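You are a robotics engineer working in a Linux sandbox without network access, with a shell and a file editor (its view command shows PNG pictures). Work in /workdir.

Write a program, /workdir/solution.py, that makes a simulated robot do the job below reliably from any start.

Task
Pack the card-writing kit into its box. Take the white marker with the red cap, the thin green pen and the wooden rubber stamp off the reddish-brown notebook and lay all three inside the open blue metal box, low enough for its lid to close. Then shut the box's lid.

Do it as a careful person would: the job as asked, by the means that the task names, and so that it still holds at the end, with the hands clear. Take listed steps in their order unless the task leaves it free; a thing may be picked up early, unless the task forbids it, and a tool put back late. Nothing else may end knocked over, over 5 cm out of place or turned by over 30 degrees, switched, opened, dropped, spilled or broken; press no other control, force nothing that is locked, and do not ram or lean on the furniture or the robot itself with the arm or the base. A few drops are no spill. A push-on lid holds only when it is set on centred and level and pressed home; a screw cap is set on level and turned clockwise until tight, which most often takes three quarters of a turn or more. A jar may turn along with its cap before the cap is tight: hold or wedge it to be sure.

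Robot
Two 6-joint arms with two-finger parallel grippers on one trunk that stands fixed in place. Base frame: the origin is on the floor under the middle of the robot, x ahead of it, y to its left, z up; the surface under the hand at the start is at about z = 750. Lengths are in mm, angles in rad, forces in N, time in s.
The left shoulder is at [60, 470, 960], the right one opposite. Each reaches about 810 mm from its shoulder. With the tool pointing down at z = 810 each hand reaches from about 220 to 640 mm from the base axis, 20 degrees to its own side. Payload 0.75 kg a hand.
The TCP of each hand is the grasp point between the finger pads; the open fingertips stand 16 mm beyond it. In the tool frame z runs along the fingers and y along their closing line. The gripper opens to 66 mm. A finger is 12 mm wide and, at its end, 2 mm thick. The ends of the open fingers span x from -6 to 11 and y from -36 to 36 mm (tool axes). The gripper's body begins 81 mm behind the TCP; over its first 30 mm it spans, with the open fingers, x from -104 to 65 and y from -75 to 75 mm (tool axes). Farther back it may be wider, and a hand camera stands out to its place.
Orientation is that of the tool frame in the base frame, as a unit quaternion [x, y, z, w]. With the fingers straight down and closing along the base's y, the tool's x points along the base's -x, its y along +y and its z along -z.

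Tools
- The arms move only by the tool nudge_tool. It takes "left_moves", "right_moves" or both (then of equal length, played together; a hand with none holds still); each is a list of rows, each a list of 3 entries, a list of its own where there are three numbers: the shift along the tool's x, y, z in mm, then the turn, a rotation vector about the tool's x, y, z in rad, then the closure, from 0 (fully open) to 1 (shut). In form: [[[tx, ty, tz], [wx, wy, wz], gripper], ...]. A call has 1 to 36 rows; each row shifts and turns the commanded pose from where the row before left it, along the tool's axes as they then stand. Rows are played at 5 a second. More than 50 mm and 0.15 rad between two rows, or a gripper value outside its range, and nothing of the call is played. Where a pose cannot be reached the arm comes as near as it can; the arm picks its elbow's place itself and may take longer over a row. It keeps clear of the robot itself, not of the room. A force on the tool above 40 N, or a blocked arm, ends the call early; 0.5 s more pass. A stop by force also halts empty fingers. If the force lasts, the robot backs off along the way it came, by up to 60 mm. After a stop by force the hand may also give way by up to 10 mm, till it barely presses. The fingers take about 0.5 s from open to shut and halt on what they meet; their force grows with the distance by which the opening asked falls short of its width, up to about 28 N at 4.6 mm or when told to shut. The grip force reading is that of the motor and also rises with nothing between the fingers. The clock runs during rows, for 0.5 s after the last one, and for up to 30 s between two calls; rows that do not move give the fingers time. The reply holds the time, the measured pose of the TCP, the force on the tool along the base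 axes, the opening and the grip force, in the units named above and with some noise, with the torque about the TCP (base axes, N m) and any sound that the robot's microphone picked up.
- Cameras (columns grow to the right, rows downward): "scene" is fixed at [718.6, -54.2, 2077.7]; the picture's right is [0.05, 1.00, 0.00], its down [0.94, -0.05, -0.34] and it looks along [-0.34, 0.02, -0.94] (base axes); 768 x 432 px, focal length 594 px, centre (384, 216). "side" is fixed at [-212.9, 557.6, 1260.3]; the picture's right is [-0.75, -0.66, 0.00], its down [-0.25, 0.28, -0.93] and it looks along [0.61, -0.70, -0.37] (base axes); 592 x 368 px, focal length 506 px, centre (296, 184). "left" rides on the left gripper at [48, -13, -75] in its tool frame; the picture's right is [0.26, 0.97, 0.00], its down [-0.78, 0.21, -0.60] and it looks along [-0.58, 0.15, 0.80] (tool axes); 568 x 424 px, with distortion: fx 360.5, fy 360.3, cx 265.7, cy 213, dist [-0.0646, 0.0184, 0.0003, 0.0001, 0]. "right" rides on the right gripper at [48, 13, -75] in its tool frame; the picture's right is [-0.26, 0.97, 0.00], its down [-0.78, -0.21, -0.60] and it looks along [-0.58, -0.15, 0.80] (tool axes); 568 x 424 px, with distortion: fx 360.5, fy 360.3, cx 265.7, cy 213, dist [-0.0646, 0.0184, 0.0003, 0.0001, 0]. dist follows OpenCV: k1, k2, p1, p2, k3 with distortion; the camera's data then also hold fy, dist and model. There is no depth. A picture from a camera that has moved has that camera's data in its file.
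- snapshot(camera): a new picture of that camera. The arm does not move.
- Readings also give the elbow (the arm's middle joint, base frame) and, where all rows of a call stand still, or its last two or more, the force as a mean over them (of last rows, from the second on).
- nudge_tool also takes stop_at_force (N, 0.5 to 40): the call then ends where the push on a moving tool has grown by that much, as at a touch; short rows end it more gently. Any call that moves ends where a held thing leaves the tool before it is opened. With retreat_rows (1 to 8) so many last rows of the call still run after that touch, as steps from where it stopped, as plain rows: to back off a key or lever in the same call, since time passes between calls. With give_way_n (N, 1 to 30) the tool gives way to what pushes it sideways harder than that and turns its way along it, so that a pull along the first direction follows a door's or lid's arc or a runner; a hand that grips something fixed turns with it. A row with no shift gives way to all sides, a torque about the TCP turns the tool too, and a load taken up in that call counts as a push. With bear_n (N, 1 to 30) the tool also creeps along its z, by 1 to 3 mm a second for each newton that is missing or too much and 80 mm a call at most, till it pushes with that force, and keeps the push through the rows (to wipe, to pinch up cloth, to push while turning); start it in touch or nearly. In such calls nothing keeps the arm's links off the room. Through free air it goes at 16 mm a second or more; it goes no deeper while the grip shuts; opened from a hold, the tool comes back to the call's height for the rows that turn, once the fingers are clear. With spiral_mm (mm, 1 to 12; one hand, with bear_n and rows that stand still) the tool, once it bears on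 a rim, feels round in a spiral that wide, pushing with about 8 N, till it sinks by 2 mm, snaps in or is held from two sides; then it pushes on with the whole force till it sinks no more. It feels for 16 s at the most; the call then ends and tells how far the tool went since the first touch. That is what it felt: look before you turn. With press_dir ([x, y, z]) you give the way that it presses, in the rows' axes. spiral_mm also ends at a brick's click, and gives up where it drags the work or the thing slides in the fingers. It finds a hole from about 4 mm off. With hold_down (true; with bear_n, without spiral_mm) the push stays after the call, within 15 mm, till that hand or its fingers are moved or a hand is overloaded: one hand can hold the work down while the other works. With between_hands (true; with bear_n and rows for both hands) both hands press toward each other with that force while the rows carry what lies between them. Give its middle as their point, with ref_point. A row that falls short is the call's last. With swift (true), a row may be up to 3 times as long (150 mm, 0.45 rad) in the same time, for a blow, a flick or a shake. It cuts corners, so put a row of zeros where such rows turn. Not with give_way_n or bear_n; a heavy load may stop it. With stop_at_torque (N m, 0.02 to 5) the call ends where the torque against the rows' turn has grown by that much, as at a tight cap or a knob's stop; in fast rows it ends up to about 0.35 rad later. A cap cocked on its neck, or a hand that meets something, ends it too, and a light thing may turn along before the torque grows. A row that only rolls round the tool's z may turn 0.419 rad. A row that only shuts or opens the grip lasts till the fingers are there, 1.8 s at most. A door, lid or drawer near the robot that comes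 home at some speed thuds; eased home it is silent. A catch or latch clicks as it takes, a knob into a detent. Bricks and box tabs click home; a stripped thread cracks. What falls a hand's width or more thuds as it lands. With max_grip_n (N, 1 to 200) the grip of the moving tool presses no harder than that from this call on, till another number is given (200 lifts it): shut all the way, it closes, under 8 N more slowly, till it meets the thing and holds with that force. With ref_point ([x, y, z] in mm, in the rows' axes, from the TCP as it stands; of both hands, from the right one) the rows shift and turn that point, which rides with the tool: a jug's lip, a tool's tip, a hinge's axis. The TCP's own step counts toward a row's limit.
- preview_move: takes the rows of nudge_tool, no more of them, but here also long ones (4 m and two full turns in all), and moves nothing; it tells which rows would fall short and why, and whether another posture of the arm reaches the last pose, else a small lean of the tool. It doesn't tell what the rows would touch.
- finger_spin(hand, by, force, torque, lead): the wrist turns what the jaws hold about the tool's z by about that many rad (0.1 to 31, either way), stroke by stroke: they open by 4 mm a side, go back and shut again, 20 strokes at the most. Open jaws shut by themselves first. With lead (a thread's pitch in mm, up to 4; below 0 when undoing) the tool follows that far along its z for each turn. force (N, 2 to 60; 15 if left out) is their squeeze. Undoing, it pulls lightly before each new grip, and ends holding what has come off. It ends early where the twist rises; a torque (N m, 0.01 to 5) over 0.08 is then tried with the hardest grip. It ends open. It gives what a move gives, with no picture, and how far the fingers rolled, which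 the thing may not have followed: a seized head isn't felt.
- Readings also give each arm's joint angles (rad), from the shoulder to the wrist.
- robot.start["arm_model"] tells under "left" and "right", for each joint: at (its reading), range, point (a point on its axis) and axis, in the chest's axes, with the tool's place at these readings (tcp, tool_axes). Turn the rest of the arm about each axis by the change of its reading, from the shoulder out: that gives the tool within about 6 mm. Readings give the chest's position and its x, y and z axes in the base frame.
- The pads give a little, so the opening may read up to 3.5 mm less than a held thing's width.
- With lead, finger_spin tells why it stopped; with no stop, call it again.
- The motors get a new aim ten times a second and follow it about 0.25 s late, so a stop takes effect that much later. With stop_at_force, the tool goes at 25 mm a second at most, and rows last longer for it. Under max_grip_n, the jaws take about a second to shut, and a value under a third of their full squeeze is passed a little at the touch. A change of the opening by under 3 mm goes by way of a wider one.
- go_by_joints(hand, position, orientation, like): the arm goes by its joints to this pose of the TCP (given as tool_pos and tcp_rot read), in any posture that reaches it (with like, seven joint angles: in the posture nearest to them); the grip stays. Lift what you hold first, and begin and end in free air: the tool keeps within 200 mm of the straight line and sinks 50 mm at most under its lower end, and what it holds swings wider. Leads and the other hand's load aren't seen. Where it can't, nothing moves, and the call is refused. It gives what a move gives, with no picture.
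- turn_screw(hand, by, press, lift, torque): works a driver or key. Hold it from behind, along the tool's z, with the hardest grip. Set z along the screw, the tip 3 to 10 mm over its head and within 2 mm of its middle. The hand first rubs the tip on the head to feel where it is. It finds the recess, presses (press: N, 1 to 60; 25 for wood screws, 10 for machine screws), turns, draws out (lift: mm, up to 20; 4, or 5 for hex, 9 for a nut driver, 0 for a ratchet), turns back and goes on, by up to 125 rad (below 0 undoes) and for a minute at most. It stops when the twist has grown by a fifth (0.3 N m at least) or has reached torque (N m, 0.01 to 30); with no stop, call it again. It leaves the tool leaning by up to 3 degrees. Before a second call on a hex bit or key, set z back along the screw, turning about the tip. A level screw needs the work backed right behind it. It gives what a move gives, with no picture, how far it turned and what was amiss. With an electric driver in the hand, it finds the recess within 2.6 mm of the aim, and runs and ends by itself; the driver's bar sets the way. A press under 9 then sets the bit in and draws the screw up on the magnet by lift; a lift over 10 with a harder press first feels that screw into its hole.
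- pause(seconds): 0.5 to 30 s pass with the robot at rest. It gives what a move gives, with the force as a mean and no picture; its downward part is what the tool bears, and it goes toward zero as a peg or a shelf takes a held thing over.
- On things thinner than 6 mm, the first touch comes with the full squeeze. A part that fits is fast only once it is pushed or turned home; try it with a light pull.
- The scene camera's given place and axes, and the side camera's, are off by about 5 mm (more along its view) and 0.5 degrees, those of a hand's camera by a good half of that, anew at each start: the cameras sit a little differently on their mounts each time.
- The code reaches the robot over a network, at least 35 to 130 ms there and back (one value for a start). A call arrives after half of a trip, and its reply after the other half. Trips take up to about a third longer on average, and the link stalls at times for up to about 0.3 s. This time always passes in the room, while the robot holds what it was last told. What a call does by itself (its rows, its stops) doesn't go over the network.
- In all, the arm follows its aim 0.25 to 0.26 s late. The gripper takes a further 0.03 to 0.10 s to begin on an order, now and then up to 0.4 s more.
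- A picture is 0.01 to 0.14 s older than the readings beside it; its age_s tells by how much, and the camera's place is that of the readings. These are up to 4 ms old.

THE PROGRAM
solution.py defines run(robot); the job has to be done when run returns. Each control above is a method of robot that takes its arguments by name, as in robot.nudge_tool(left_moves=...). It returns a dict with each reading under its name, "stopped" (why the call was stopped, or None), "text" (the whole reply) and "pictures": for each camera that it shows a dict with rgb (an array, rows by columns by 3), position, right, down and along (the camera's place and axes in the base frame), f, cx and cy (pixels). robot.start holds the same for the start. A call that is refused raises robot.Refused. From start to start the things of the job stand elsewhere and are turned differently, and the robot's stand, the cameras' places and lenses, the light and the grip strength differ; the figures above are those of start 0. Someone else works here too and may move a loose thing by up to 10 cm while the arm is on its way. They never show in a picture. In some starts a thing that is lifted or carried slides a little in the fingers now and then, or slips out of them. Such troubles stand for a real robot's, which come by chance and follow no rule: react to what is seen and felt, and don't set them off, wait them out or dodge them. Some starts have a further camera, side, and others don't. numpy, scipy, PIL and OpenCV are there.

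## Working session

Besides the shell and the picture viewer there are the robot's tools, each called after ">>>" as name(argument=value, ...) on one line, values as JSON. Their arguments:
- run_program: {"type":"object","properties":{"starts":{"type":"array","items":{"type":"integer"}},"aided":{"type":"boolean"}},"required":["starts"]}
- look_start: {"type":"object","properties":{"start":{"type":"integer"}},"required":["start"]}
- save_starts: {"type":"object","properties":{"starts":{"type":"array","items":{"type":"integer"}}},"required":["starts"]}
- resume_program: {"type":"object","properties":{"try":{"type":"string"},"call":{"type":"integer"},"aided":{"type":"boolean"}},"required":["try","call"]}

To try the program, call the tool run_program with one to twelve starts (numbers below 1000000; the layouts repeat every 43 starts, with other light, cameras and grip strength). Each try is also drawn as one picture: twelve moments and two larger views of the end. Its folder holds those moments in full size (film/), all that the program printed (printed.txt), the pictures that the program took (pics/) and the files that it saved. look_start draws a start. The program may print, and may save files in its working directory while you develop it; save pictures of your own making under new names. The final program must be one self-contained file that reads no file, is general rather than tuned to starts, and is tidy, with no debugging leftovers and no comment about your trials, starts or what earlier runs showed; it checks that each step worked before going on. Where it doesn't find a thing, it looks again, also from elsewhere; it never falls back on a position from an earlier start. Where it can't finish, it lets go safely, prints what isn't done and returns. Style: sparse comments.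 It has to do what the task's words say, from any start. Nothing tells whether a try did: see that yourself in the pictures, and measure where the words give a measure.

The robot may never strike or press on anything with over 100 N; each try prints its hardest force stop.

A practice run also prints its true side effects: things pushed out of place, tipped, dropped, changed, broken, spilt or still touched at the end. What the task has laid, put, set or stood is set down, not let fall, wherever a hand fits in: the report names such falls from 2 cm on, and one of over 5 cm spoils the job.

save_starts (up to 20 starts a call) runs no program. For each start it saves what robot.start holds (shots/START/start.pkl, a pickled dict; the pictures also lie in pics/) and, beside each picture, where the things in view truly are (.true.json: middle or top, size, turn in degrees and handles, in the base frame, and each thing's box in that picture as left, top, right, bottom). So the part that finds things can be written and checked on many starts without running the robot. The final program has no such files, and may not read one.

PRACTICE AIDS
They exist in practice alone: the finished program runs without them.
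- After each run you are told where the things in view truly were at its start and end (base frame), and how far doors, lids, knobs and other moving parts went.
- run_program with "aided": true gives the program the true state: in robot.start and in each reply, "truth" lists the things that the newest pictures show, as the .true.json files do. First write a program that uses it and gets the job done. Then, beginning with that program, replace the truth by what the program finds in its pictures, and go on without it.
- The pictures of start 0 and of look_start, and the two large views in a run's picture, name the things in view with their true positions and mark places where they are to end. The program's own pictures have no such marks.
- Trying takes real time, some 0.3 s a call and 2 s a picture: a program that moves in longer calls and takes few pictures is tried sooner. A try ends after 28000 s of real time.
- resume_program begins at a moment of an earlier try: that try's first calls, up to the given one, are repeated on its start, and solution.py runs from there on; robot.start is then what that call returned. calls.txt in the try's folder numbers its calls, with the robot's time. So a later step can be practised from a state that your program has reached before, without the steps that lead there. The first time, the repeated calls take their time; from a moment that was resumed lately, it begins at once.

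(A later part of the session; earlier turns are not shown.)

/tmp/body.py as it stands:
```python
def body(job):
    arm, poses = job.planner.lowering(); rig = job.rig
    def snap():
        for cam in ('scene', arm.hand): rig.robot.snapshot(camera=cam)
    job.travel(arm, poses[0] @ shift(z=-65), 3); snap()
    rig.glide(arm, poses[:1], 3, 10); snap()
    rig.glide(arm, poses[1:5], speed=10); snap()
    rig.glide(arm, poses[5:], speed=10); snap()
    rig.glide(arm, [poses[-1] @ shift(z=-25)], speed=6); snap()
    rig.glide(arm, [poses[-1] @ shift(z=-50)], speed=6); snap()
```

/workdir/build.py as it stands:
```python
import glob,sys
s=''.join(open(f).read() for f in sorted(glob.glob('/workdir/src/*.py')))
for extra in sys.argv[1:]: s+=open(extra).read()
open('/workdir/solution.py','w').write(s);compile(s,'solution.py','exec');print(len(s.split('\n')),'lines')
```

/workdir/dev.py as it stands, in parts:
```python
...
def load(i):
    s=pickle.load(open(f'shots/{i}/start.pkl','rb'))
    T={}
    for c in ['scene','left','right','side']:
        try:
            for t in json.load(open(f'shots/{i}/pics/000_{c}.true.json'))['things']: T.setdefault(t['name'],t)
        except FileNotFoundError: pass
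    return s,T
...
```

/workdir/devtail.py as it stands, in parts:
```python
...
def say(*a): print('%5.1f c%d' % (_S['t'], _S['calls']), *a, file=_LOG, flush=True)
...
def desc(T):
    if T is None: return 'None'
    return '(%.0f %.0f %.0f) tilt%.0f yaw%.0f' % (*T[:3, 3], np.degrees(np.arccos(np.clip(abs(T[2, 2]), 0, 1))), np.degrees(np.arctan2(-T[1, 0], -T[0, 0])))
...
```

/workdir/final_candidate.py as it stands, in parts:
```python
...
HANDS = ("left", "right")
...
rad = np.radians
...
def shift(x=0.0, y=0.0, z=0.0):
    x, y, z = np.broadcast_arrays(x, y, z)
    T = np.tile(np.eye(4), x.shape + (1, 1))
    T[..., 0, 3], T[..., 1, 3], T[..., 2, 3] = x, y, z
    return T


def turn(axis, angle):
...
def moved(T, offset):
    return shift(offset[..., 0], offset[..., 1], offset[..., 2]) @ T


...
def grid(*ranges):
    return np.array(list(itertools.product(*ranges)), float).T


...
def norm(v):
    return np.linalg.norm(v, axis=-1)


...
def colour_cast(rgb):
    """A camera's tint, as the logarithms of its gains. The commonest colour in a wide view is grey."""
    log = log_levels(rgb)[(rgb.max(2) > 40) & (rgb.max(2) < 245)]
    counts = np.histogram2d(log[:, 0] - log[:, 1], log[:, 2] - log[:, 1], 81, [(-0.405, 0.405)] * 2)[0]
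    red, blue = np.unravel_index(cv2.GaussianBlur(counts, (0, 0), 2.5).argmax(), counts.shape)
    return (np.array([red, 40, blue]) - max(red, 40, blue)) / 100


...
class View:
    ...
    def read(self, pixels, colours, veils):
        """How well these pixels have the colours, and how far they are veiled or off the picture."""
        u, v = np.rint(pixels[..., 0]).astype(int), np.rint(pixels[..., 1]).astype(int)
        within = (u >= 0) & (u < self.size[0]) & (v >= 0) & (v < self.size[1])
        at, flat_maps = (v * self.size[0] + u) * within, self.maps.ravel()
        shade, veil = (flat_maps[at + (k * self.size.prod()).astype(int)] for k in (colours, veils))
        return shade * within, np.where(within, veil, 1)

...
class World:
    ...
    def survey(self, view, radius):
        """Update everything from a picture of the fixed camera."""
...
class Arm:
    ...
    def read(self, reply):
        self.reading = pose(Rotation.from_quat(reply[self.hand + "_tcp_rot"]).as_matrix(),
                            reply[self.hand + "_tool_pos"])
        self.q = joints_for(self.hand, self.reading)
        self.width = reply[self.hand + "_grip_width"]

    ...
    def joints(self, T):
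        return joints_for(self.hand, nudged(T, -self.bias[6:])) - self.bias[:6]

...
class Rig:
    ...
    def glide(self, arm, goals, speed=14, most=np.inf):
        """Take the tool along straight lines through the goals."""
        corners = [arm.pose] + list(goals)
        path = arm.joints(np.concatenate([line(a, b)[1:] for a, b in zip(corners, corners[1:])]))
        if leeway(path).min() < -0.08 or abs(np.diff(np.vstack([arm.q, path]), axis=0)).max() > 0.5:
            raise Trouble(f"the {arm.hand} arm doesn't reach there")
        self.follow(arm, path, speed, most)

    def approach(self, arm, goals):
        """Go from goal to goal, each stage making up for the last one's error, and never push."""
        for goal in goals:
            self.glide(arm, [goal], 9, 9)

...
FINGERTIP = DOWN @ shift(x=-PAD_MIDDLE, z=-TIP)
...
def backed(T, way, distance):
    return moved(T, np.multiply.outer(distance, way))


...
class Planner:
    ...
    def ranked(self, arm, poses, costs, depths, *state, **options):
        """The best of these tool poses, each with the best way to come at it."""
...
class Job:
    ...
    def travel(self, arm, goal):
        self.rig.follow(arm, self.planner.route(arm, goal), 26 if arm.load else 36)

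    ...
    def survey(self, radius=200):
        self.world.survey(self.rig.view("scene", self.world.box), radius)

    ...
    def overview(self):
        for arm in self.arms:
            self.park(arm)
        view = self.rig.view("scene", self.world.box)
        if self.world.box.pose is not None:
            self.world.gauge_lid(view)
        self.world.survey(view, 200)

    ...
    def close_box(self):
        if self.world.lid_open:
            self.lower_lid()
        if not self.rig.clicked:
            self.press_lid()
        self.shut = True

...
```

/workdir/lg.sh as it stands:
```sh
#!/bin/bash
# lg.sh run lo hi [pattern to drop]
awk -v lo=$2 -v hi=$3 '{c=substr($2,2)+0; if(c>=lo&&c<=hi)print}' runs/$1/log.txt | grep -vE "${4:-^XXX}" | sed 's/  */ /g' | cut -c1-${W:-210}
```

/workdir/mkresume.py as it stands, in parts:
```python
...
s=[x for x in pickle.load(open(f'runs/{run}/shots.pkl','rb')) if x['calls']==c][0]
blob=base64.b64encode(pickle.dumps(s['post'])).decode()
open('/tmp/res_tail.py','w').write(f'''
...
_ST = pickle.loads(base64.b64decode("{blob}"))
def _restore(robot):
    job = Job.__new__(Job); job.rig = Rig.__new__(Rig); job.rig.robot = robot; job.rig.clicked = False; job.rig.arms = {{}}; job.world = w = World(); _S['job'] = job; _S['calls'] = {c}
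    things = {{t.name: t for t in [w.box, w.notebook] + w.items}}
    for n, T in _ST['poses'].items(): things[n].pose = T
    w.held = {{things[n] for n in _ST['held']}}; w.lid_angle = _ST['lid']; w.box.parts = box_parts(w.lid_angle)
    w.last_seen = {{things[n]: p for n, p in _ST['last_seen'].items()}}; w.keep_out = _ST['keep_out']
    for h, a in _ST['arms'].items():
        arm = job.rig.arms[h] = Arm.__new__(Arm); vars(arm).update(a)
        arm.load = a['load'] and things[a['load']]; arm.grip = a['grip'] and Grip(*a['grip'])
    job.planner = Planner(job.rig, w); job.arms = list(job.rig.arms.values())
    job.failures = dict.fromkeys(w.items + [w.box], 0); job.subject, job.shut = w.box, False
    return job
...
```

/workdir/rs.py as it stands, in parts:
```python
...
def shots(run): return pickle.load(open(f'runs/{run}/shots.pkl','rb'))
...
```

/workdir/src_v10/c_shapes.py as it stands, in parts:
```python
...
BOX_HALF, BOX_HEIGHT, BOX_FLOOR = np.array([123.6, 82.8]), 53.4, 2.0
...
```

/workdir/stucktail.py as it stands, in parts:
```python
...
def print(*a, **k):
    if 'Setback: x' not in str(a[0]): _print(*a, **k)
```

View /workdir/runs/034_start2027/film.png

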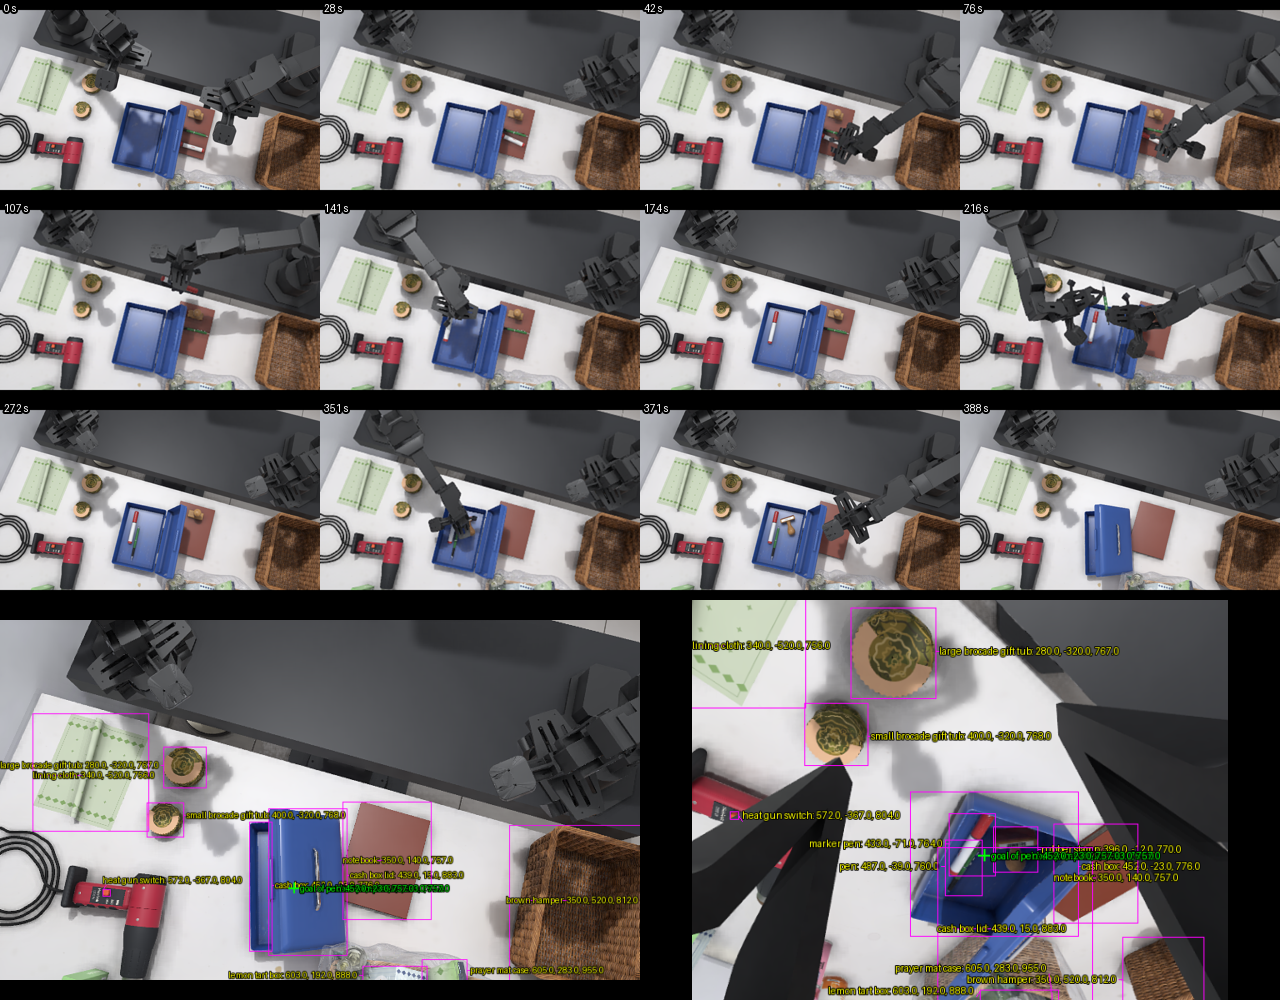

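>>> run_program(starts=[2024,2026,2027])

```text
start 2024: the program ran to its end; ended at 282 s after 173 calls; force stops 0; side effects: none; picture: runs/035_start2024/film.png
truly, at the start (base frame, mm): marker pen middle [470.0, 190.0, 773.0], turned -90.0 degrees; cash box middle [447.0, -40.0, 776.0], turned -92.0 degrees; rubber stamp middle [340.0, 190.0, 803.0], turned -90.0 degrees; pen middle [410.0, 190.0, 769.0], turned -90.0 degrees; cash box lid middle [577.0, -45.0, 884.0], turned to 105.0 degrees (shut 0.0, open 105.0); large brocade gift tub middle [330.0, -270.0, 767.0], turned -90.0 degrees; notebook middle [400.0, 190.0, 757.0], turned -90.0 degrees; small brocade gift tub middle [450.0, -270.0, 768.0], turned -90.0 degrees; prayer mat case middle [655.0, 339.0, 954.0], turned 21.0 degrees; lemon tart box middle [653.0, 246.0, 887.0], turned 5.0 degrees; white flower sprig middle [713.0, 233.0, 899.0], turned -82.0 degrees
truly, at the end (base frame, mm): marker pen middle [419.0, -2.0, 763.0], turned 88.0 degrees; cash box middle [447.0, -40.0, 776.0], turned -92.0 degrees; rubber stamp middle [472.0, -114.0, 770.0], turned -33.0 degrees; pen middle [432.0, -80.0, 758.0], turned -109.0 degrees; cash box lid middle [445.0, -40.0, 826.0], turned to -0.0 degrees (shut 0.0, open 105.0); large brocade gift tub middle [330.0, -270.0, 767.0], turned -90.0 degrees; notebook middle [400.0, 189.0, 757.0], turned -90.0 degrees; small brocade gift tub middle [450.0, -270.0, 768.0], turned -90.0 degrees; lining cloth middle [390.0, -470.0, 756.0]; brown hamper middle [400.0, 570.0, 812.0], turned -90.0 degrees
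truly, parts that move: cash box lid turns from 0 (shut) to 105 (open) degrees: 105 at the start, -0 to 105 on the way, -0 at the end; packed hamper lid turns from 0 (shut) to 110 (open) degrees: 109.5 at the start, 109.5 to 109.5 on the way, 109.5 at the end; heat gun switch slides from 0 (shut) to 21 (open) mm: 0 at the start, 0 to 0 on the way, 0 at the end
The kit is packed and the lid is shut.
sim 281 s, real 369 s, cpu 22 s, 173 calls

start 2026: the program ran to its end; ended at 285 s after 180 calls; force stops 0; side effects: none; picture: runs/035_start2026/film.png
truly, at the start (base frame, mm): marker pen middle [420.0, 140.0, 773.0], turned -90.0 degrees; cash box middle [352.0, -111.0, 776.0], turned -99.0 degrees; rubber stamp middle [290.0, 140.0, 803.0], turned -90.0 degrees; pen middle [360.0, 140.0, 769.0], turned -90.0 degrees; cash box lid middle [480.0, -132.0, 884.0], turned to 105.0 degrees (shut 0.0, open 105.0); large brocade gift tub middle [280.0, -320.0, 767.0], turned -90.0 degrees; small brocade gift tub middle [400.0, -320.0, 768.0], turned -90.0 degrees; notebook middle [350.0, 140.0, 757.0], turned -90.0 degrees; prayer mat case middle [605.0, 289.0, 954.0], turned 21.0 degrees; lemon tart box middle [603.0, 196.0, 887.0], turned 5.0 degrees; heat gun switch middle [572.0, -367.0, 804.0], slid to 0.0 (shut 0.0, open 21.0); white flower sprig middle [663.0, 183.0, 899.0], turned -82.0 degrees; heat gun middle [643.0, -342.0, 782.0], turned 10.0 degrees; white flower sprig middle [650.0, 239.0, 892.0], turned -81.0 degrees; leaf sprig middle [661.0, 234.0, 918.0], turned -81.0 degrees
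truly, at the end (base frame, mm): marker pen middle [326.0, -70.0, 763.0], turned -98.0 degrees; cash box middle [352.0, -111.0, 776.0], turned -99.0 degrees; rubber stamp middle [358.0, -189.0, 770.0], turned 141.0 degrees; pen middle [333.0, -147.0, 758.0], turned -120.0 degrees; cash box lid middle [350.0, -111.0, 826.0], turned to -0.0 degrees (shut 0.0, open 105.0); large brocade gift tub middle [280.0, -320.0, 767.0], turned -90.0 degrees; small brocade gift tub middle [400.0, -320.0, 768.0], turned -90.0 degrees; brown hamper middle [350.0, 520.0, 812.0], turned -90.0 degrees; notebook middle [350.0, 139.0, 757.0], turned -90.0 degrees; brown hamper lid middle [350.0, 654.0, 971.0], turned to 110.0 degrees (shut 0.0, open 110.0); lining cloth middle [340.0, -520.0, 756.0]; prayer mat case middle [605.0, 289.0, 954.0], turned 21.0 degrees; lemon tart box middle [603.0, 196.0, 887.0], turned 5.0 degrees; heat gun switch middle [572.0, -367.0, 804.0], slid to 0.0 (shut 0.0, open 21.0)
truly, parts that move: cash box lid turns from 0 (shut) to 105 (open) degrees: 105 at the start, -0 to 105 on the way, -0 at the end; heat gun switch slides from 0 (shut) to 21 (open) mm: 0 at the start, 0 to 0 on the way, 0 at the end; brown hamper lid turns from 0 (shut) to 110 (open) degrees: 110 at the start, 110 to 110 on the way, 110 at the end
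Setback: the marker is not where it was.
The kit is packed and the lid is shut.
sim 284 s, real 369 s, cpu 27 s, 180 calls

start 2027: the program ran to its end; ended at 381 s after 205 calls; force stops 0; side effects: none; picture: runs/035_start2027/film.png
truly, at the start (base frame, mm): marker pen middle [420.0, 140.0, 773.0], turned -90.0 degrees; cash box middle [439.0, -54.0, 776.0], turned 4.0 degrees; rubber stamp middle [290.0, 140.0, 803.0], turned -90.0 degrees; pen middle [360.0, 140.0, 769.0], turned -90.0 degrees; cash box lid middle [430.0, 76.0, 884.0], turned to 105.0 degrees (shut 0.0, open 105.0); notebook middle [350.0, 140.0, 757.0], turned -90.0 degrees; prayer mat case middle [605.0, 289.0, 954.0], turned 21.0 degrees; lemon tart box middle [603.0, 196.0, 887.0], turned 5.0 degrees; white flower sprig middle [663.0, 183.0, 899.0], turned -82.0 degrees; white flower sprig middle [650.0, 238.0, 892.0], turned -81.0 degrees; leaf sprig middle [661.0, 234.0, 918.0], turned -81.0 degrees; leaf sprig middle [682.0, 174.0, 894.0], turned -81.0 degrees; packed hamper lid middle [668.0, 340.0, 976.0], turned to 109.5 degrees (shut 0.0, open 110.0); white flower sprig middle [697.0, 179.0, 901.0], turned -81.0 degrees; shrink film middle [676.0, 238.0, 903.0]; large brocade gift tub middle [280.0, -320.0, 767.0], turned -90.0 degrees
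truly, at the end (base frame, mm): marker pen middle [469.0, -56.0, 764.0], turned -164.0 degrees; cash box middle [452.0, -26.0, 776.0], turned 18.0 degrees; rubber stamp middle [505.0, 22.0, 772.0], turned -73.0 degrees; pen middle [440.0, -23.0, 759.0], turned -166.0 degrees; cash box lid middle [440.0, 13.0, 883.0], turned to 45.9 degrees (shut 0.0, open 105.0); large brocade gift tub middle [280.0, -320.0, 767.0], turned -90.0 degrees; small brocade gift tub middle [400.0, -320.0, 768.0], turned -90.0 degrees; brown hamper middle [350.0, 520.0, 812.0], turned -90.0 degrees; notebook middle [350.0, 140.0, 757.0], turned -90.0 degrees; prayer mat case middle [604.0, 280.0, 955.0], turned 22.0 degrees; lining cloth middle [340.0, -520.0, 756.0]; lemon tart box middle [604.0, 189.0, 888.0], turned 6.0 degrees; heat gun switch middle [572.0, -367.0, 804.0], slid to 0.0 (shut 0.0, open 21.0)
truly, parts that move: cash box lid turns from 0 (shut) to 105 (open) degrees: 105 at the start, 45.5 to 105 on the way, 45.9 at the end; packed hamper lid turns from 0 (shut) to 110 (open) degrees: 109.5 at the start, 109.5 to 109.5 on the way, 109.5 at the end; heat gun switch slides from 0 (shut) to 21 (open) mm: 0 at the start, 0 to 0 on the way, 0 at the end; brown hamper lid turns from 0 (shut) to 110 (open) degrees: 110 at the start, 110 to 110 on the way, 110 at the end
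Setback: the marker is not where it was.
Setback: the left arm stopped: stopped in row 10 (left hand): the held thing left the tool; the commanded pose is now the measured one.
Setback: the lid is caught on something and drags the box along, so it is left alone.
Not done: the lid is not shut.
sim 381 s, real 564 s, cpu 35 s, 205 calls
```

```bash
cd /workdir; cp final_candidate.py solution.py; python3 - <<'E'
import numpy as np,glob
R=[]
for f in sorted(glob.glob('runs/035*/qf.txt')):
    for l in open(f):
        p=l.split(); R.append([int(f[14:18]),int(p[0]),p[1]=='left']+[float(x) for x in p[2:]])
R=np.array(R,float); q2=R[:,4+3]; F=np.linalg.norm(R[:,11:14],axis=1); z=R[:,16]
for lo,hi in [(0,.45),(.45,.55),(.55,.65),(.65,.75),(.75,.85),(.85,1),(1,1.3),(1.3,1.8),(1.8,3)]:
    m=(q2>=lo)&(q2<hi)&(z>830)
    if m.any(): print(lo,hi,m.sum(),'F mean %.1f max %.1f'%(F[m].mean(),F[m].max()))
np.set_printoptions(precision=2,suppress=True,linewidth=200)
for r in R[np.argsort(-F)[:14]]: print(r[:3],r[[4,5,7,8,9]],r[11:])
E
cat > /tmp/q2.py <<'E'
import pickle,glob,numpy as np,re
rows=[]
for d in sorted(glob.glob('runs/02[2789]_start*')):
    try: S=pickle.load(open(d+'/shots.pkl','rb'))
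    except Exception: continue
    m=min(a['q'][2] for s in S for a in s['arms'].values())
    L=open(d+'/log.txt').read()
    F=[np.linalg.norm(eval(x)) for x in re.findall(r'follow .* F (\[.*\])',L)]
    rows.append((round(m,2),round(max(F)),L.count('passed its limit')//2,d[5:]))
for r in sorted(rows)[:22]: print(*r)
E
python3 /tmp/q2.py
```

```text
0 0.45 4 F mean 23.0 max 29.7
0.45 0.55 1 F mean 32.4 max 32.4
0.55 0.65 8 F mean 26.8 max 38.0
0.65 0.75 1 F mean 33.6 max 33.6
0.75 0.85 12 F mean 16.0 max 34.9
0.85 1 5 F mean 19.5 max 30.3
1 1.3 12 F mean 14.2 max 26.6
1.3 1.8 72 F mean 11.2 max 19.8
1.8 3 70 F mean 11.8 max 17.6
[2026.   37.    1.] [1.07 0.9  0.62 0.02 1.6 ] [-18.6  32.4  -7.  333.4 -36.8 914.8]
[2027.  202.    1.] [0.95 0.7  0.77 0.24 1.37] [-19.9  27.2  -9.2 368.3 -43.7 997.5]
[2027.  173.    0.] [0.76 0.82 0.78 0.14 1.36] [-25.4 -22.1  -5.7 472.9 -41.6 914.9]
[2026.  174.    0.] [0.39 0.8  0.72 0.33 1.77] [  31.4   11.1    4.6  525.  -212.6  953.6]
[2026.  172.    0.] [0.38 0.84 0.5  0.36 1.94] [ -29.3  -10.2   -9.2  524.2 -214.1 1001.7]
[2024.  135.    0.] [ 0.79  0.88  0.65 -0.01  1.62] [-22.2 -22.6  -6.1 461.7 -68.  918.8]
[2024.   39.    1.] [0.87 1.03 0.85 0.06 1.26] [ 20.  -24.4   4.6 423.1  26.3 772. ]
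[2024.   50.    1.] [0.87 0.9  0.64 0.05 1.6 ] [ 19.9 -22.6   3.2 419.   24.5 912.3]
[2027.  201.    1.] [0.95 0.7  0.95 0.23 1.19] [-16.6  24.6  -5.9 373.5 -40.1 941.8]
[2024.  160.    0.] [ 0.73  0.99  0.43 -0.01  1.72] [-22.6 -18.9  -4.1 495.7 -86.3 918.5]
[2024.   25.    1.] [0.86 0.89 0.63 0.09 1.64] [-18.7  22.2  -4.5 416.6  27.2 920.4]
[2024.   47.    1.] [0.87 1.03 0.85 0.06 1.29] [ 17.9 -22.3  -5.7 419.8  30.3 772.4]
[2024.  165.    0.] [0.22 0.89 0.77 1.14 1.3 ] [ -28.    -6.9   -1.8  621.6 -165.4  990.6]
[2027.   86.    0.] [ 0.84  1.05  0.38 -0.23  1.83] [-18.6 -21.6  -3.4 466.9 -79.  907.4]
0.35 30 0 022_start123
0.42 34 0 029_start1339
0.43 34 0 027_start1319
0.45 31 0 022_start128
0.48 32 0 029_start1310
0.48 33 0 027_start318
0.49 34 0 028_start1297
0.51 33 0 029_start1309
0.51 35 0 029_start1317
0.52 38 0 022_start221
0.53 35 0 029_start1311
0.53 38 0 028_start1295
0.54 33 0 022_start126
0.54 35 0 027_start1294
0.55 31 0 028_start1305
0.56 31 0 027_start1315
0.57 35 0 028_start1300
0.59 36 0 027_start1292
0.62 35 0 028_start1291
0.62 37 0 027_start1293
0.75 33 0 028_start1290
0.76 26 0 029_start1308
```

```bash
cd /workdir; for d in runs/*; do n=${d##*start}; n=${n%%[^0-9]*}; if [ $((n%43)) = 6 ]; then echo $d; fi; done; echo; cat body.py; echo -----; cat body2.py; ls runs/035_start2027/pics | grep png | tail -12 | tr '\n' ' '; grep -n "PLAN lid" runs/035_start2027/log.txt; W=170 ./lg.sh 035_start2027 194 206
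```

```text
runs/014_start92
runs/015_start135
runs/016_start178
runs/017_start178
runs/022_start221
runs/028_start1296
runs/029_start1339
runs/034_start2027
runs/035_start2027

def body(job):
    for _ in range(8):
        try:
            if not job.step(): break
        except Trouble as trouble:
            print(f"Trying again: {trouble}."); job.recover()
    print(job.undone())
-----
def push(job, x, y, dx, dy):
    rig, box = job.rig, job.world.box.pose
    arm, move = job.planner.fingering((box @ shift(x, y, BOX_HEIGHT - 14))[None], [0])
    arm.opening = 0
    job.park(rig.other(arm))
    job.travel(arm, backed(move.pose, move.way, 70))
    rig.approach(arm, backed(move.pose, move.way, np.array([30, 0])))
    rig.glide(arm, [moved(move.pose, box[:3, :2] @ (dx, dy))], 6)
    rig.glide(arm, backed(moved(move.pose, box[:3, :2] @ (dx, dy - 18 * np.sign(dy))), move.way, np.array([0, 70])), 9)
    job.overview()
def body(job):
    s = -np.sign(job.world.box.pose[0, 0]); push(job, -100, -53, 0, -23 - 45); push(job, 98, 35, 0, 41 + 50); push(job, -100, -53, 0, -23 - 30)
178_right.png 180_scene.png 181_left.png 183_left.png 192_right.png 204_scene.png 206_scene.png 225_right.png 227_scene.png 229_scene.png 235_scene.png 236_scene.png 235:358.1 c196 PLAN lid left 10 (352 121 997) tilt20 yaw-34 (365 -43 995) tilt20 yaw-34
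352.2 c194 look right True (470 -46 920) tilt14 yaw-86 innov [ 1. 2. -0.1 0.2 -0.3 0. ] dq [-1. -0.2 0.1 3.4 1.4 1.7] c [ 0.1 -5.4 -0.8 0.1 -0.1 -0. ] b 0.97/0.31 n 0.00/
352.2 c194 stamp (457 -25 767) tilt90 yaw-87
358.1 c195 follow r (214 -301 1065) tilt0 yaw55 miss [-0.6 -0.6 -5.4 -0.3 0.2 0.3] w 66.1 F [9.6, 8.3, 5.6]
358.1 c196 survey lid 105 b (433 -57 750) tilt0 yaw-176 0.98/1.00 | n (343 137 750) tilt0 yaw0 0.98/0.68 | m (442 -90 761) tilt0 yaw-177 0.94/1.00 | p (422 -53 757) tilt0
358.1 c196 PLAN lid left 10 (352 121 997) tilt20 yaw-34 (365 -43 995) tilt20 yaw-34
364.0 c197 follow l (353 122 998) tilt20 yaw-34 miss [ 1.1 0.4 1. -0. -0. 0. ] w 0.0 F [-11.3, 11.0, -4.7]
364.0 c198 survey lid 105 b (433 -57 750) tilt0 yaw-176 0.98/1.00 | n (345 136 750) tilt0 yaw1 0.97/0.39 | m (442 -90 761) tilt0 yaw-176 0.95/1.00 | p (422 -53 757) tilt0
366.3 c199 follow l (353 121 957) tilt20 yaw-34 miss [ 1. -0.8 0.5 -0. -0.1 -0.2] w 0.0 F [2.7, -2.9, 7.5]
368.3 c200 follow l (352 121 923) tilt20 yaw-35 miss [ 0.1 -0.8 1.4 -0.2 0. -0.4] w 0.0 F [3.9, -2.9, 7.9]
374.9 c201 follow l (368 -41 940) tilt19 yaw-34 miss [ 2.9 2.1 0. 0.6 -0.3 0.7] w 0.0 F [-16.6, 24.6, -5.9]
377.1 c202 follow l (363 -44 996) tilt20 yaw-34 miss [-2. -1.3 0.6 -0.2 0.2 -0.3] w 0.0 F [-19.9, 27.2, -9.2]
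380.8 c203 follow l (215 300 1065) tilt0 yaw-55 miss [-0.3 -0.3 -4.9 -0.2 0.1 0.3] w 66.0 F [8.0, -10.8, 5.4]
380.8 c204 survey lid 45 b (445 -28 750) tilt0 yaw-162 0.90/1.00 | n (344 137 750) tilt0 yaw1 0.99/0.93 | m (461 -58 761) tilt0 yaw-163 0.00/0.00 | p (433 -27 757) tilt0 
380.8 c204 TROUBLE the lid is caught on something and drags the box along, so it is left alone
380.8 c205 survey lid 45 b (445 -28 750) tilt0 yaw-162 0.90/1.00 | n (344 137 750) tilt0 yaw0 0.99/0.93 | m (461 -57 761) tilt0 yaw-163 0.00/0.00 | p (433 -27 757) tilt0 
```

```bash
cd /workdir; ls -d runs/01[789]* runs/02[013456]*; python3 - <<'E'
import cv2,numpy as np
d='runs/035_start2027/pics/'
ims=[cv2.imread(d+f) for f in ['005_left.png','225_right.png']]
a=cv2.imread(d+'227_scene.png')[200:432,250:560]; b=cv2.imread(d+'236_scene.png')[200:432,250:560]
ims+= [cv2.resize(x,(568,424),interpolation=cv2.INTER_CUBIC) for x in (a,b)]
cv2.imwrite('v/l6.png',np.vstack([np.hstack(ims[:2]),np.hstack(ims[2:])]))
E
```

```text
runs/017_start178
runs/018_start118
runs/019_start118
runs/020_start118
runs/021_start120
runs/023_start302
runs/023_start303
runs/023_start304
runs/023_start305
runs/023_start306
runs/023_start308
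runs/023_start309
runs/023_start310
runs/024_start311
runs/024_start312
runs/024_start313
runs/024_start314
runs/024_start315
runs/024_start316
runs/024_start317
runs/024_start318
```

View /workdir/v/l6.png

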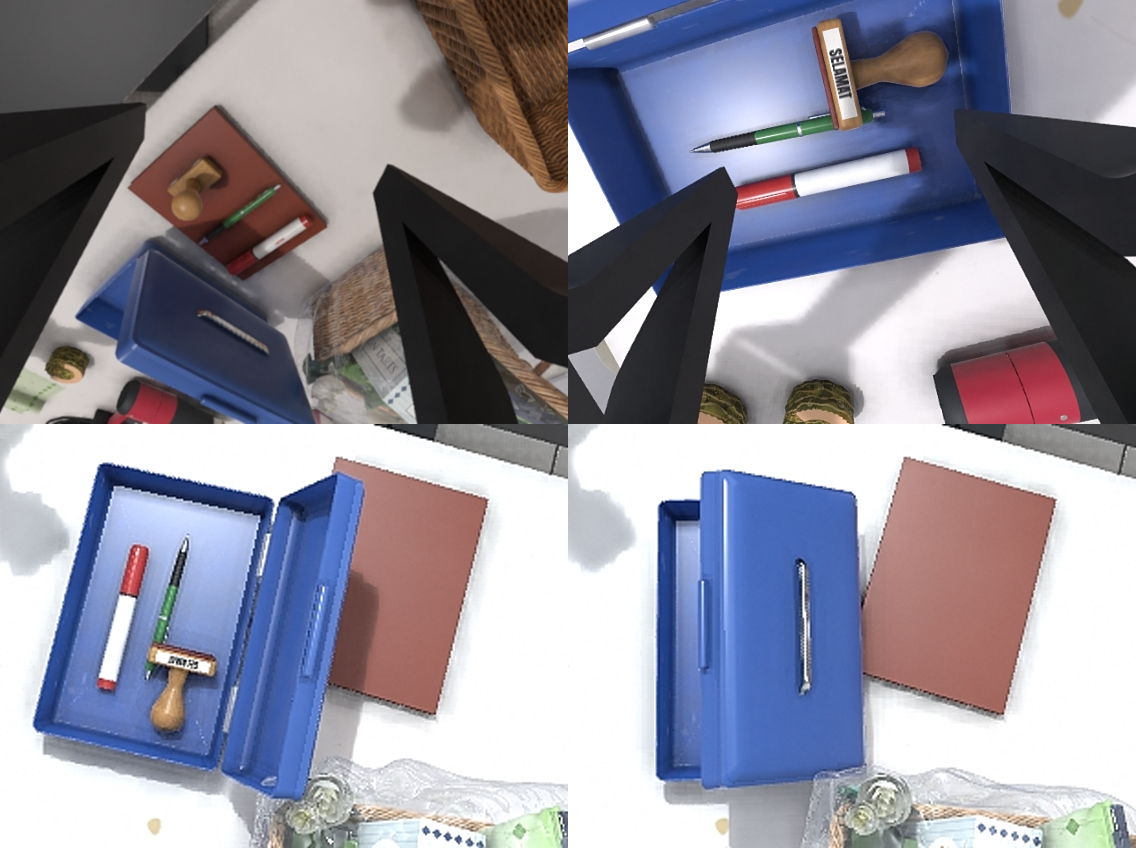

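```bash
cd /workdir; sed -i 's/job.subject, job.shut = w.box, False/job.subject, job.shut, job.fallen = w.box, False, set(); w.fence()/' mkresume.py; grep -n "BOX_HALF\b.*=\|LID_REACH.*=\|def lid_frame" -A2 src/c_shapes.py | head -20; cat > body3.py <<'E'
def fingering(self, T, hands=HANDS):
    yaw, tilt = grid(range(0, 360, 30), (0, 15))
    poses = T @ turn("z", rad(yaw)) @ turn("y", rad(tilt)) @ FINGERTIP
    moves = {arm: self.ranked(arm, poses, tilt / 5, (25, 60), 0)[0] for h, arm in self.rig.arms.items() if h in hands}
    arm = max(moves, key=lambda each: moves[each].score + 5 * each.joints(moves[each].pose)[2])
    say('fingering', arm.hand, moves[arm].score, desc(moves[arm].pose))
    return arm, moves[arm]
def body(job):
    rig, box = job.rig, job.world.box.pose
    s = -np.sign(box[0, 0])
    arm, move = fingering(job.planner, box @ shift(s * (BOX_HALF[0] - 22), 25, BOX_HEIGHT - 16))
    arm.opening = 0
    job.travel(arm, backed(move.pose, move.way, 70))
    rig.approach(arm, backed(move.pose, move.way, np.array([30, 0])))
    for d in (10, 25, 40, 55):
        rig.glide(arm, [moved(move.pose, box[:3, 0] * s * d)], 4)
        job.survey()
    rig.glide(arm, [moved(move.pose, box[:3, 0] * s * 20)], 4)
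    rig.glide(arm, [backed(arm.pose, move.way, 70)], 9)
    job.overview()
    try: job.close_box()
    except Trouble as t: print(t)
E
python3 mkresume.py 035_start2027 196 body3.py
```

```text
5:BOX_HALF, BOX_HEIGHT, BOX_FLOOR = np.array([123.6, 82.8]), 53.4, 2.0
6-BOOK_HALF, BOOK_HEIGHT = np.array([105.0, 75.0]), 14.0
7:LID_OPEN, LID_REACH, LID_THICK = rad(105), 169.4, 23.6
8-
9-
--
61:def lid_frame(angle):
62-    return shift(0, 86, 54) @ turn("x", -angle)
63-
1738 lines
```

>>> resume_program(try="035_start2027", call=196)

```text
start 2027: the program ran to its end; ended at 370 s after 5 calls; force stops 0; side effects: cash box is still touched; picture: runs/036_start2027/film.png
truly, at the start (base frame, mm): marker pen middle [420.0, 140.0, 773.0], turned -90.0 degrees; cash box middle [439.0, -54.0, 776.0], turned 4.0 degrees; rubber stamp middle [290.0, 140.0, 803.0], turned -90.0 degrees; pen middle [360.0, 140.0, 769.0], turned -90.0 degrees; cash box lid middle [430.0, 76.0, 884.0], turned to 105.0 degrees (shut 0.0, open 105.0); notebook middle [350.0, 140.0, 757.0], turned -90.0 degrees; prayer mat case middle [605.0, 289.0, 954.0], turned 21.0 degrees; lemon tart box middle [603.0, 196.0, 887.0], turned 5.0 degrees; white flower sprig middle [663.0, 183.0, 899.0], turned -82.0 degrees; white flower sprig middle [650.0, 238.0, 892.0], turned -81.0 degrees; leaf sprig middle [661.0, 234.0, 918.0], turned -81.0 degrees; leaf sprig middle [682.0, 174.0, 894.0], turned -81.0 degrees; packed hamper lid middle [668.0, 340.0, 976.0], turned to 109.5 degrees (shut 0.0, open 110.0); white flower sprig middle [697.0, 179.0, 901.0], turned -81.0 degrees; shrink film middle [676.0, 238.0, 903.0]; large brocade gift tub middle [280.0, -320.0, 767.0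], turned -90.0 degrees
truly, at the end (base frame, mm): marker pen middle [449.0, -86.0, 764.0], turned -177.0 degrees; cash box middle [439.0, -54.0, 776.0], turned 4.0 degrees; rubber stamp middle [502.0, -20.0, 772.0], turned -86.0 degrees; pen middle [428.0, -48.0, 759.0], turned -179.0 degrees; cash box lid middle [430.0, 76.0, 884.0], turned to 105.0 degrees (shut 0.0, open 105.0); notebook middle [350.0, 140.0, 757.0], turned -90.0 degrees; large brocade gift tub middle [280.0, -320.0, 767.0], turned -90.0 degrees; small brocade gift tub middle [400.0, -320.0, 768.0], turned -90.0 degrees; brown hamper middle [350.0, 520.0, 812.0], turned -90.0 degrees; lemon tart box middle [603.0, 196.0, 887.0], turned 5.0 degrees; heat gun middle [643.0, -342.0, 782.0], turned 10.0 degrees; prayer mat case middle [605.0, 289.0, 954.0], turned 21.0 degrees; heat gun switch middle [572.0, -367.0, 804.0], slid to 0.0 (shut 0.0, open 21.0); white flower sprig middle [663.0, 183.0, 899.0], turned -82.0 degrees; packed hamper middle [671.0, 189.0, 841.0], turned -81.0 degrees; florist foam block middle [681.0, 209.0, 839.0], turned -81.0 degrees
truly, parts that move: cash box lid turns from 0 (shut) to 105 (open) degrees: 105 at the start, 105 to 105 on the way, 105 at the end; packed hamper lid turns from 0 (shut) to 110 (open) degrees: 109.5 at the start, 109.5 to 109.5 on the way, 109.5 at the end; heat gun switch slides from 0 (shut) to 21 (open) mm: 0 at the start, 0 to 0 on the way, 0 at the end
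^^^^^^^^^
  File "solution.py", line 1730, in body
    job.survey()
    ~~~~~~~~~~^^
  File "solution.py", line 1319, in survey
    self.world.survey(self.rig.view("scene", self.world.box), radius)
                      ~~~~~~~~~~~~~^^^^^^^^^^^^^^^^^^^^^^^^^
  File "solution.py", line 1635, in g
    out = f(self, *a, **k)
  File "solution.py", line 974, in view
    picture, cast = self.robot.snapshot(camera=camera)["pictures"][camera], self.casts[camera]
                                                                            ^^^^^^^^^^
AttributeError: 'Rig' object has no attribute 'casts'

sim 370 s, real 15 s, cpu 1 s, 201 calls
```

```bash
cd /workdir; python3 - <<'E'
s=open('mkresume.py').read()
s=s.replace("blob=base64","""import numpy as np, cv2, final_candidate as fc
s['post']['casts']={k: fc.colour_cast(cv2.imread(f'runs/{run}/pics/000_{k}.png')[..., ::-1]) for k in ('scene','left','right')}
blob=base64""").replace("job.rig.clicked = False;","job.rig.clicked = False; job.rig.casts = _ST['casts'];")
open('mkresume.py','w').write(s)
E
python3 mkresume.py 035_start2027 196 body3.py
```

```text
1738 lines
```

>>> resume_program(try="035_start2027", call=196)

```text
start 2027: the program ran to its end; ended at 413 s after 23 calls; force stops 0; side effects: shrink film was pushed out of place; picture: runs/037_start2027/film.png
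truly, at the start (base frame, mm): marker pen middle [420.0, 140.0, 773.0], turned -90.0 degrees; cash box middle [439.0, -54.0, 776.0], turned 4.0 degrees; rubber stamp middle [290.0, 140.0, 803.0], turned -90.0 degrees; pen middle [360.0, 140.0, 769.0], turned -90.0 degrees; cash box lid middle [430.0, 76.0, 884.0], turned to 105.0 degrees (shut 0.0, open 105.0); notebook middle [350.0, 140.0, 757.0], turned -90.0 degrees; prayer mat case middle [605.0, 289.0, 954.0], turned 21.0 degrees; lemon tart box middle [603.0, 196.0, 887.0], turned 5.0 degrees; white flower sprig middle [663.0, 183.0, 899.0], turned -82.0 degrees; white flower sprig middle [650.0, 238.0, 892.0], turned -81.0 degrees; leaf sprig middle [661.0, 234.0, 918.0], turned -81.0 degrees; leaf sprig middle [682.0, 174.0, 894.0], turned -81.0 degrees; packed hamper lid middle [668.0, 340.0, 976.0], turned to 109.5 degrees (shut 0.0, open 110.0); white flower sprig middle [697.0, 179.0, 901.0], turned -81.0 degrees; shrink film middle [676.0, 238.0, 903.0]; large brocade gift tub middle [280.0, -320.0, 767.0], turned -90.0 degrees
truly, at the end (base frame, mm): marker pen middle [421.0, -76.0, 764.0], turned -172.0 degrees; cash box middle [406.0, -44.0, 776.0], turned 10.0 degrees; rubber stamp middle [468.0, -5.0, 772.0], turned -82.0 degrees; pen middle [397.0, -39.0, 759.0], turned -174.0 degrees; cash box lid middle [399.0, -3.0, 884.0], turned to 46.8 degrees (shut 0.0, open 105.0); large brocade gift tub middle [280.0, -320.0, 767.0], turned -90.0 degrees; small brocade gift tub middle [400.0, -320.0, 768.0], turned -90.0 degrees; brown hamper middle [350.0, 520.0, 812.0], turned -90.0 degrees; prayer mat case middle [574.0, 247.0, 955.0], turned 23.0 degrees; notebook middle [350.0, 140.0,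 757.0], turned -90.0 degrees; lining cloth middle [340.0, -520.0, 756.0]; lemon tart box middle [575.0, 157.0, 888.0], turned 7.0 degrees; packed hamper lid middle [635.0, 301.0, 977.0], turned to 107.2 degrees (shut 0.0, open 110.0); white flower sprig middle [620.0, 202.0, 892.0], turned -79.0 degrees; leaf sprig middle [631.0, 199.0, 917.0], turned -78.0 degrees; white flower sprig middle [635.0, 147.0, 899.0], turned -79.0 degrees
truly, parts that move: cash box lid turns from 0 (shut) to 105 (open) degrees: 105 at the start, 46.7 to 105 on the way, 46.8 at the end; packed hamper lid turns from 0 (shut) to 110 (open) degrees: 109.5 at the start, 107.2 to 109.5 on the way, 107.2 at the end; heat gun switch slides from 0 (shut) to 21 (open) mm: 0 at the start, 0 to 0 on the way, 0 at the end
the lid has not come down
sim 413 s, real 204 s, cpu 5 s, 219 calls
```

```bash
cd /workdir; cp final_candidate.py solution.py; W=150 ./lg.sh 037_start2027 196 222 | grep -v "^.*survey.*XX" | cut -c1-150; python3 - <<'E'
import cv2,numpy as np,glob
fs=sorted(glob.glob('runs/037_start2027/pics/*scene.png')); print(fs)
fs=fs[-7:]; fs=fs[:5]+fs[-1:]
ims=[cv2.resize(cv2.imread(f)[200:432,250:560],(426,318),interpolation=cv2.INTER_CUBIC) for f in fs]
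cv2.imwrite('v/l6b.png',np.vstack([np.hstack(ims[:3]),np.hstack(ims[3:6])]))
E
```

```text
 0.0 c196 fingering right 13.534912109375 (331 -42 803) tilt0 yaw-56
362.8 c197 follow r (334 -39 878) tilt1 yaw-56 miss [ 2.5 3.4 4.8 0.6 -0.2 -0.2] w 0.1 F [-10.2, -19.9, -1.7]
365.2 c198 follow r (333 -45 833) tilt0 yaw-56 miss [ 1.4 -2.4 -0.1 -0.1 -0.4 -0.2] w 0.1 F [2.9, 4.4, 6.5]
367.2 c199 follow r (330 -42 803) tilt0 yaw-55 miss [-1.3 0.3 -0.3 -0.3 0.3 0.4] w 0.1 F [1.1, 1.3, 4.7]
369.9 c200 follow r (323 -43 804) tilt0 yaw-56 miss [ 1.4 -0.3 0.3 -0.1 -0.1 -0. ] w 0.1 F [12.0, 19.7, -5.1]
369.9 c201 survey lid 105 b (433 -57 750) tilt0 yaw-176 0.96/0.86 | n (343 137 750) tilt0 yaw0 0.98/0.68 | m (442 -89 761) tilt0 yaw-176 0.95/1.00 | p
372.4 c202 follow r (316 -46 806) tilt1 yaw-57 miss [ 9.4 -1.6 3. 1. -0.5 -1.2] w 0.1 F [17.7, 18.5, -5.5]
372.4 c203 survey lid 105 b (429 -58 750) tilt0 yaw-176 0.98/0.85 | n (343 137 750) tilt0 yaw0 0.96/0.67 | m (438 -91 761) tilt0 yaw-175 0.96/0.99 | p
375.1 c204 follow r (300 -46 809) tilt1 yaw-56 miss [ 8.8 -0.6 5.7 0.7 -1.3 -0.6] w 0.1 F [20.3, 16.4, -4.5]
375.1 c205 survey lid 105 b (414 -59 750) tilt0 yaw-176 0.97/0.85 | n (344 137 750) tilt0 yaw0 0.99/0.59 | m (424 -92 761) tilt0 yaw-178 0.95/0.99 | p
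377.9 c206 follow r (279 -46 809) tilt0 yaw-56 miss [ 2.1 0.9 6. 0.3 -0.3 -0.1] w 0.1 F [21.2, 16.0, -0.6]
377.9 c207 survey lid 105 b (393 -60 750) tilt0 yaw-177 0.97/0.85 | n (344 137 750) tilt0 yaw0 0.99/0.59 | m (403 -93 761) tilt0 yaw-178 0.96/1.00 | p
381.9 c208 follow r (289 -43 788) tilt3 yaw-54 miss [-22.8 1. -15.4 -1.9 2.3 1.7] w 0.1 F [-10.1, -17.2, 2.5]
385.4 c209 follow r (290 -43 860) tilt3 yaw-54 miss [ 1.4 -0.9 1.4 0.2 -0.2 0. ] w 0.1 F [-2.1, -1.8, -8.4]
389.8 c210 follow r (217 -301 1067) tilt1 yaw55 miss [ 1.8 -1.2 -2.9 -0.3 0.5 0.2] w 65.8 F [7.1, 8.9, 4.9]
389.8 c211 survey lid 105 b (392 -60 750) tilt0 yaw-177 0.98/1.00 | n (344 137 750) tilt0 yaw0 0.98/0.59 | m (402 -93 761) tilt0 yaw-177 0.95/1.00 | p
389.8 c211 PLAN lid left 10 (315 120 997) tilt20 yaw-35 (324 -44 995) tilt20 yaw-35
396.2 c212 follow l (317 122 1000) tilt20 yaw-35 miss [ 2.2 1.4 3.2 -0.1 0. 0.1] w 0.0 F [-11.1, 11.7, -3.7]
396.2 c213 survey lid 105 b (392 -60 750) tilt0 yaw-177 0.98/1.00 | n (346 137 750) tilt0 yaw0 0.91/0.40 | m (402 -93 761) tilt0 yaw-177 0.96/1.00 | p
398.5 c214 follow l (315 119 955) tilt20 yaw-36 miss [-0.1 -1.4 -1.4 -0.1 -0.1 -0.3] w 0.0 F [2.7, -1.9, 7.2]
400.5 c215 follow l (315 119 923) tilt20 yaw-35 miss [ 0.5 -0.7 0.9 0.1 0. -0.1] w 0.0 F [1.8, -3.3, 8.2]
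407.1 c216 follow l (326 -44 941) tilt19 yaw-35 miss [ 1.6 0.8 0.7 0.5 -0.4 0.6] w 0.0 F [-13.5, 23.0, -4.8]
409.6 c217 follow l (323 -45 996) tilt21 yaw-35 miss [-0.8 -0.9 1.5 -0.5 0.3 -0.3] w 0.0 F [-5.6, 6.1, -9.5]
413.0 c218 follow l (217 301 1064) tilt0 yaw-55 miss [ 2.4 1.4 -5.7 0.1 0.2 -0.1] w 66.0 F [7.4, -10.2, 4.9]
413.0 c219 survey lid 45 b (401 -46 750) tilt0 yaw-170 0.91/1.00 | n (344 137 750) tilt0 yaw1 0.98/1.00 | m (415 -78 761) tilt0 yaw-170 0.00/0.00 | p 
413.0 c219 TROUBLE the lid has not come down
['runs/037_start2027/pics/232_scene.png', 'runs/037_start2027/pics/237_scene.png', 'runs/037_start2027/pics/239_scene.png', 'runs/037_start2027/pics/241_scene.png', 'runs/037_start2027/pics/243_scene.png', 'runs/037_start2027/pics/247_scene.png', 'runs/037_start2027/pics/249_scene.png', 'runs/037_start2027/pics/255_scene.png']
```

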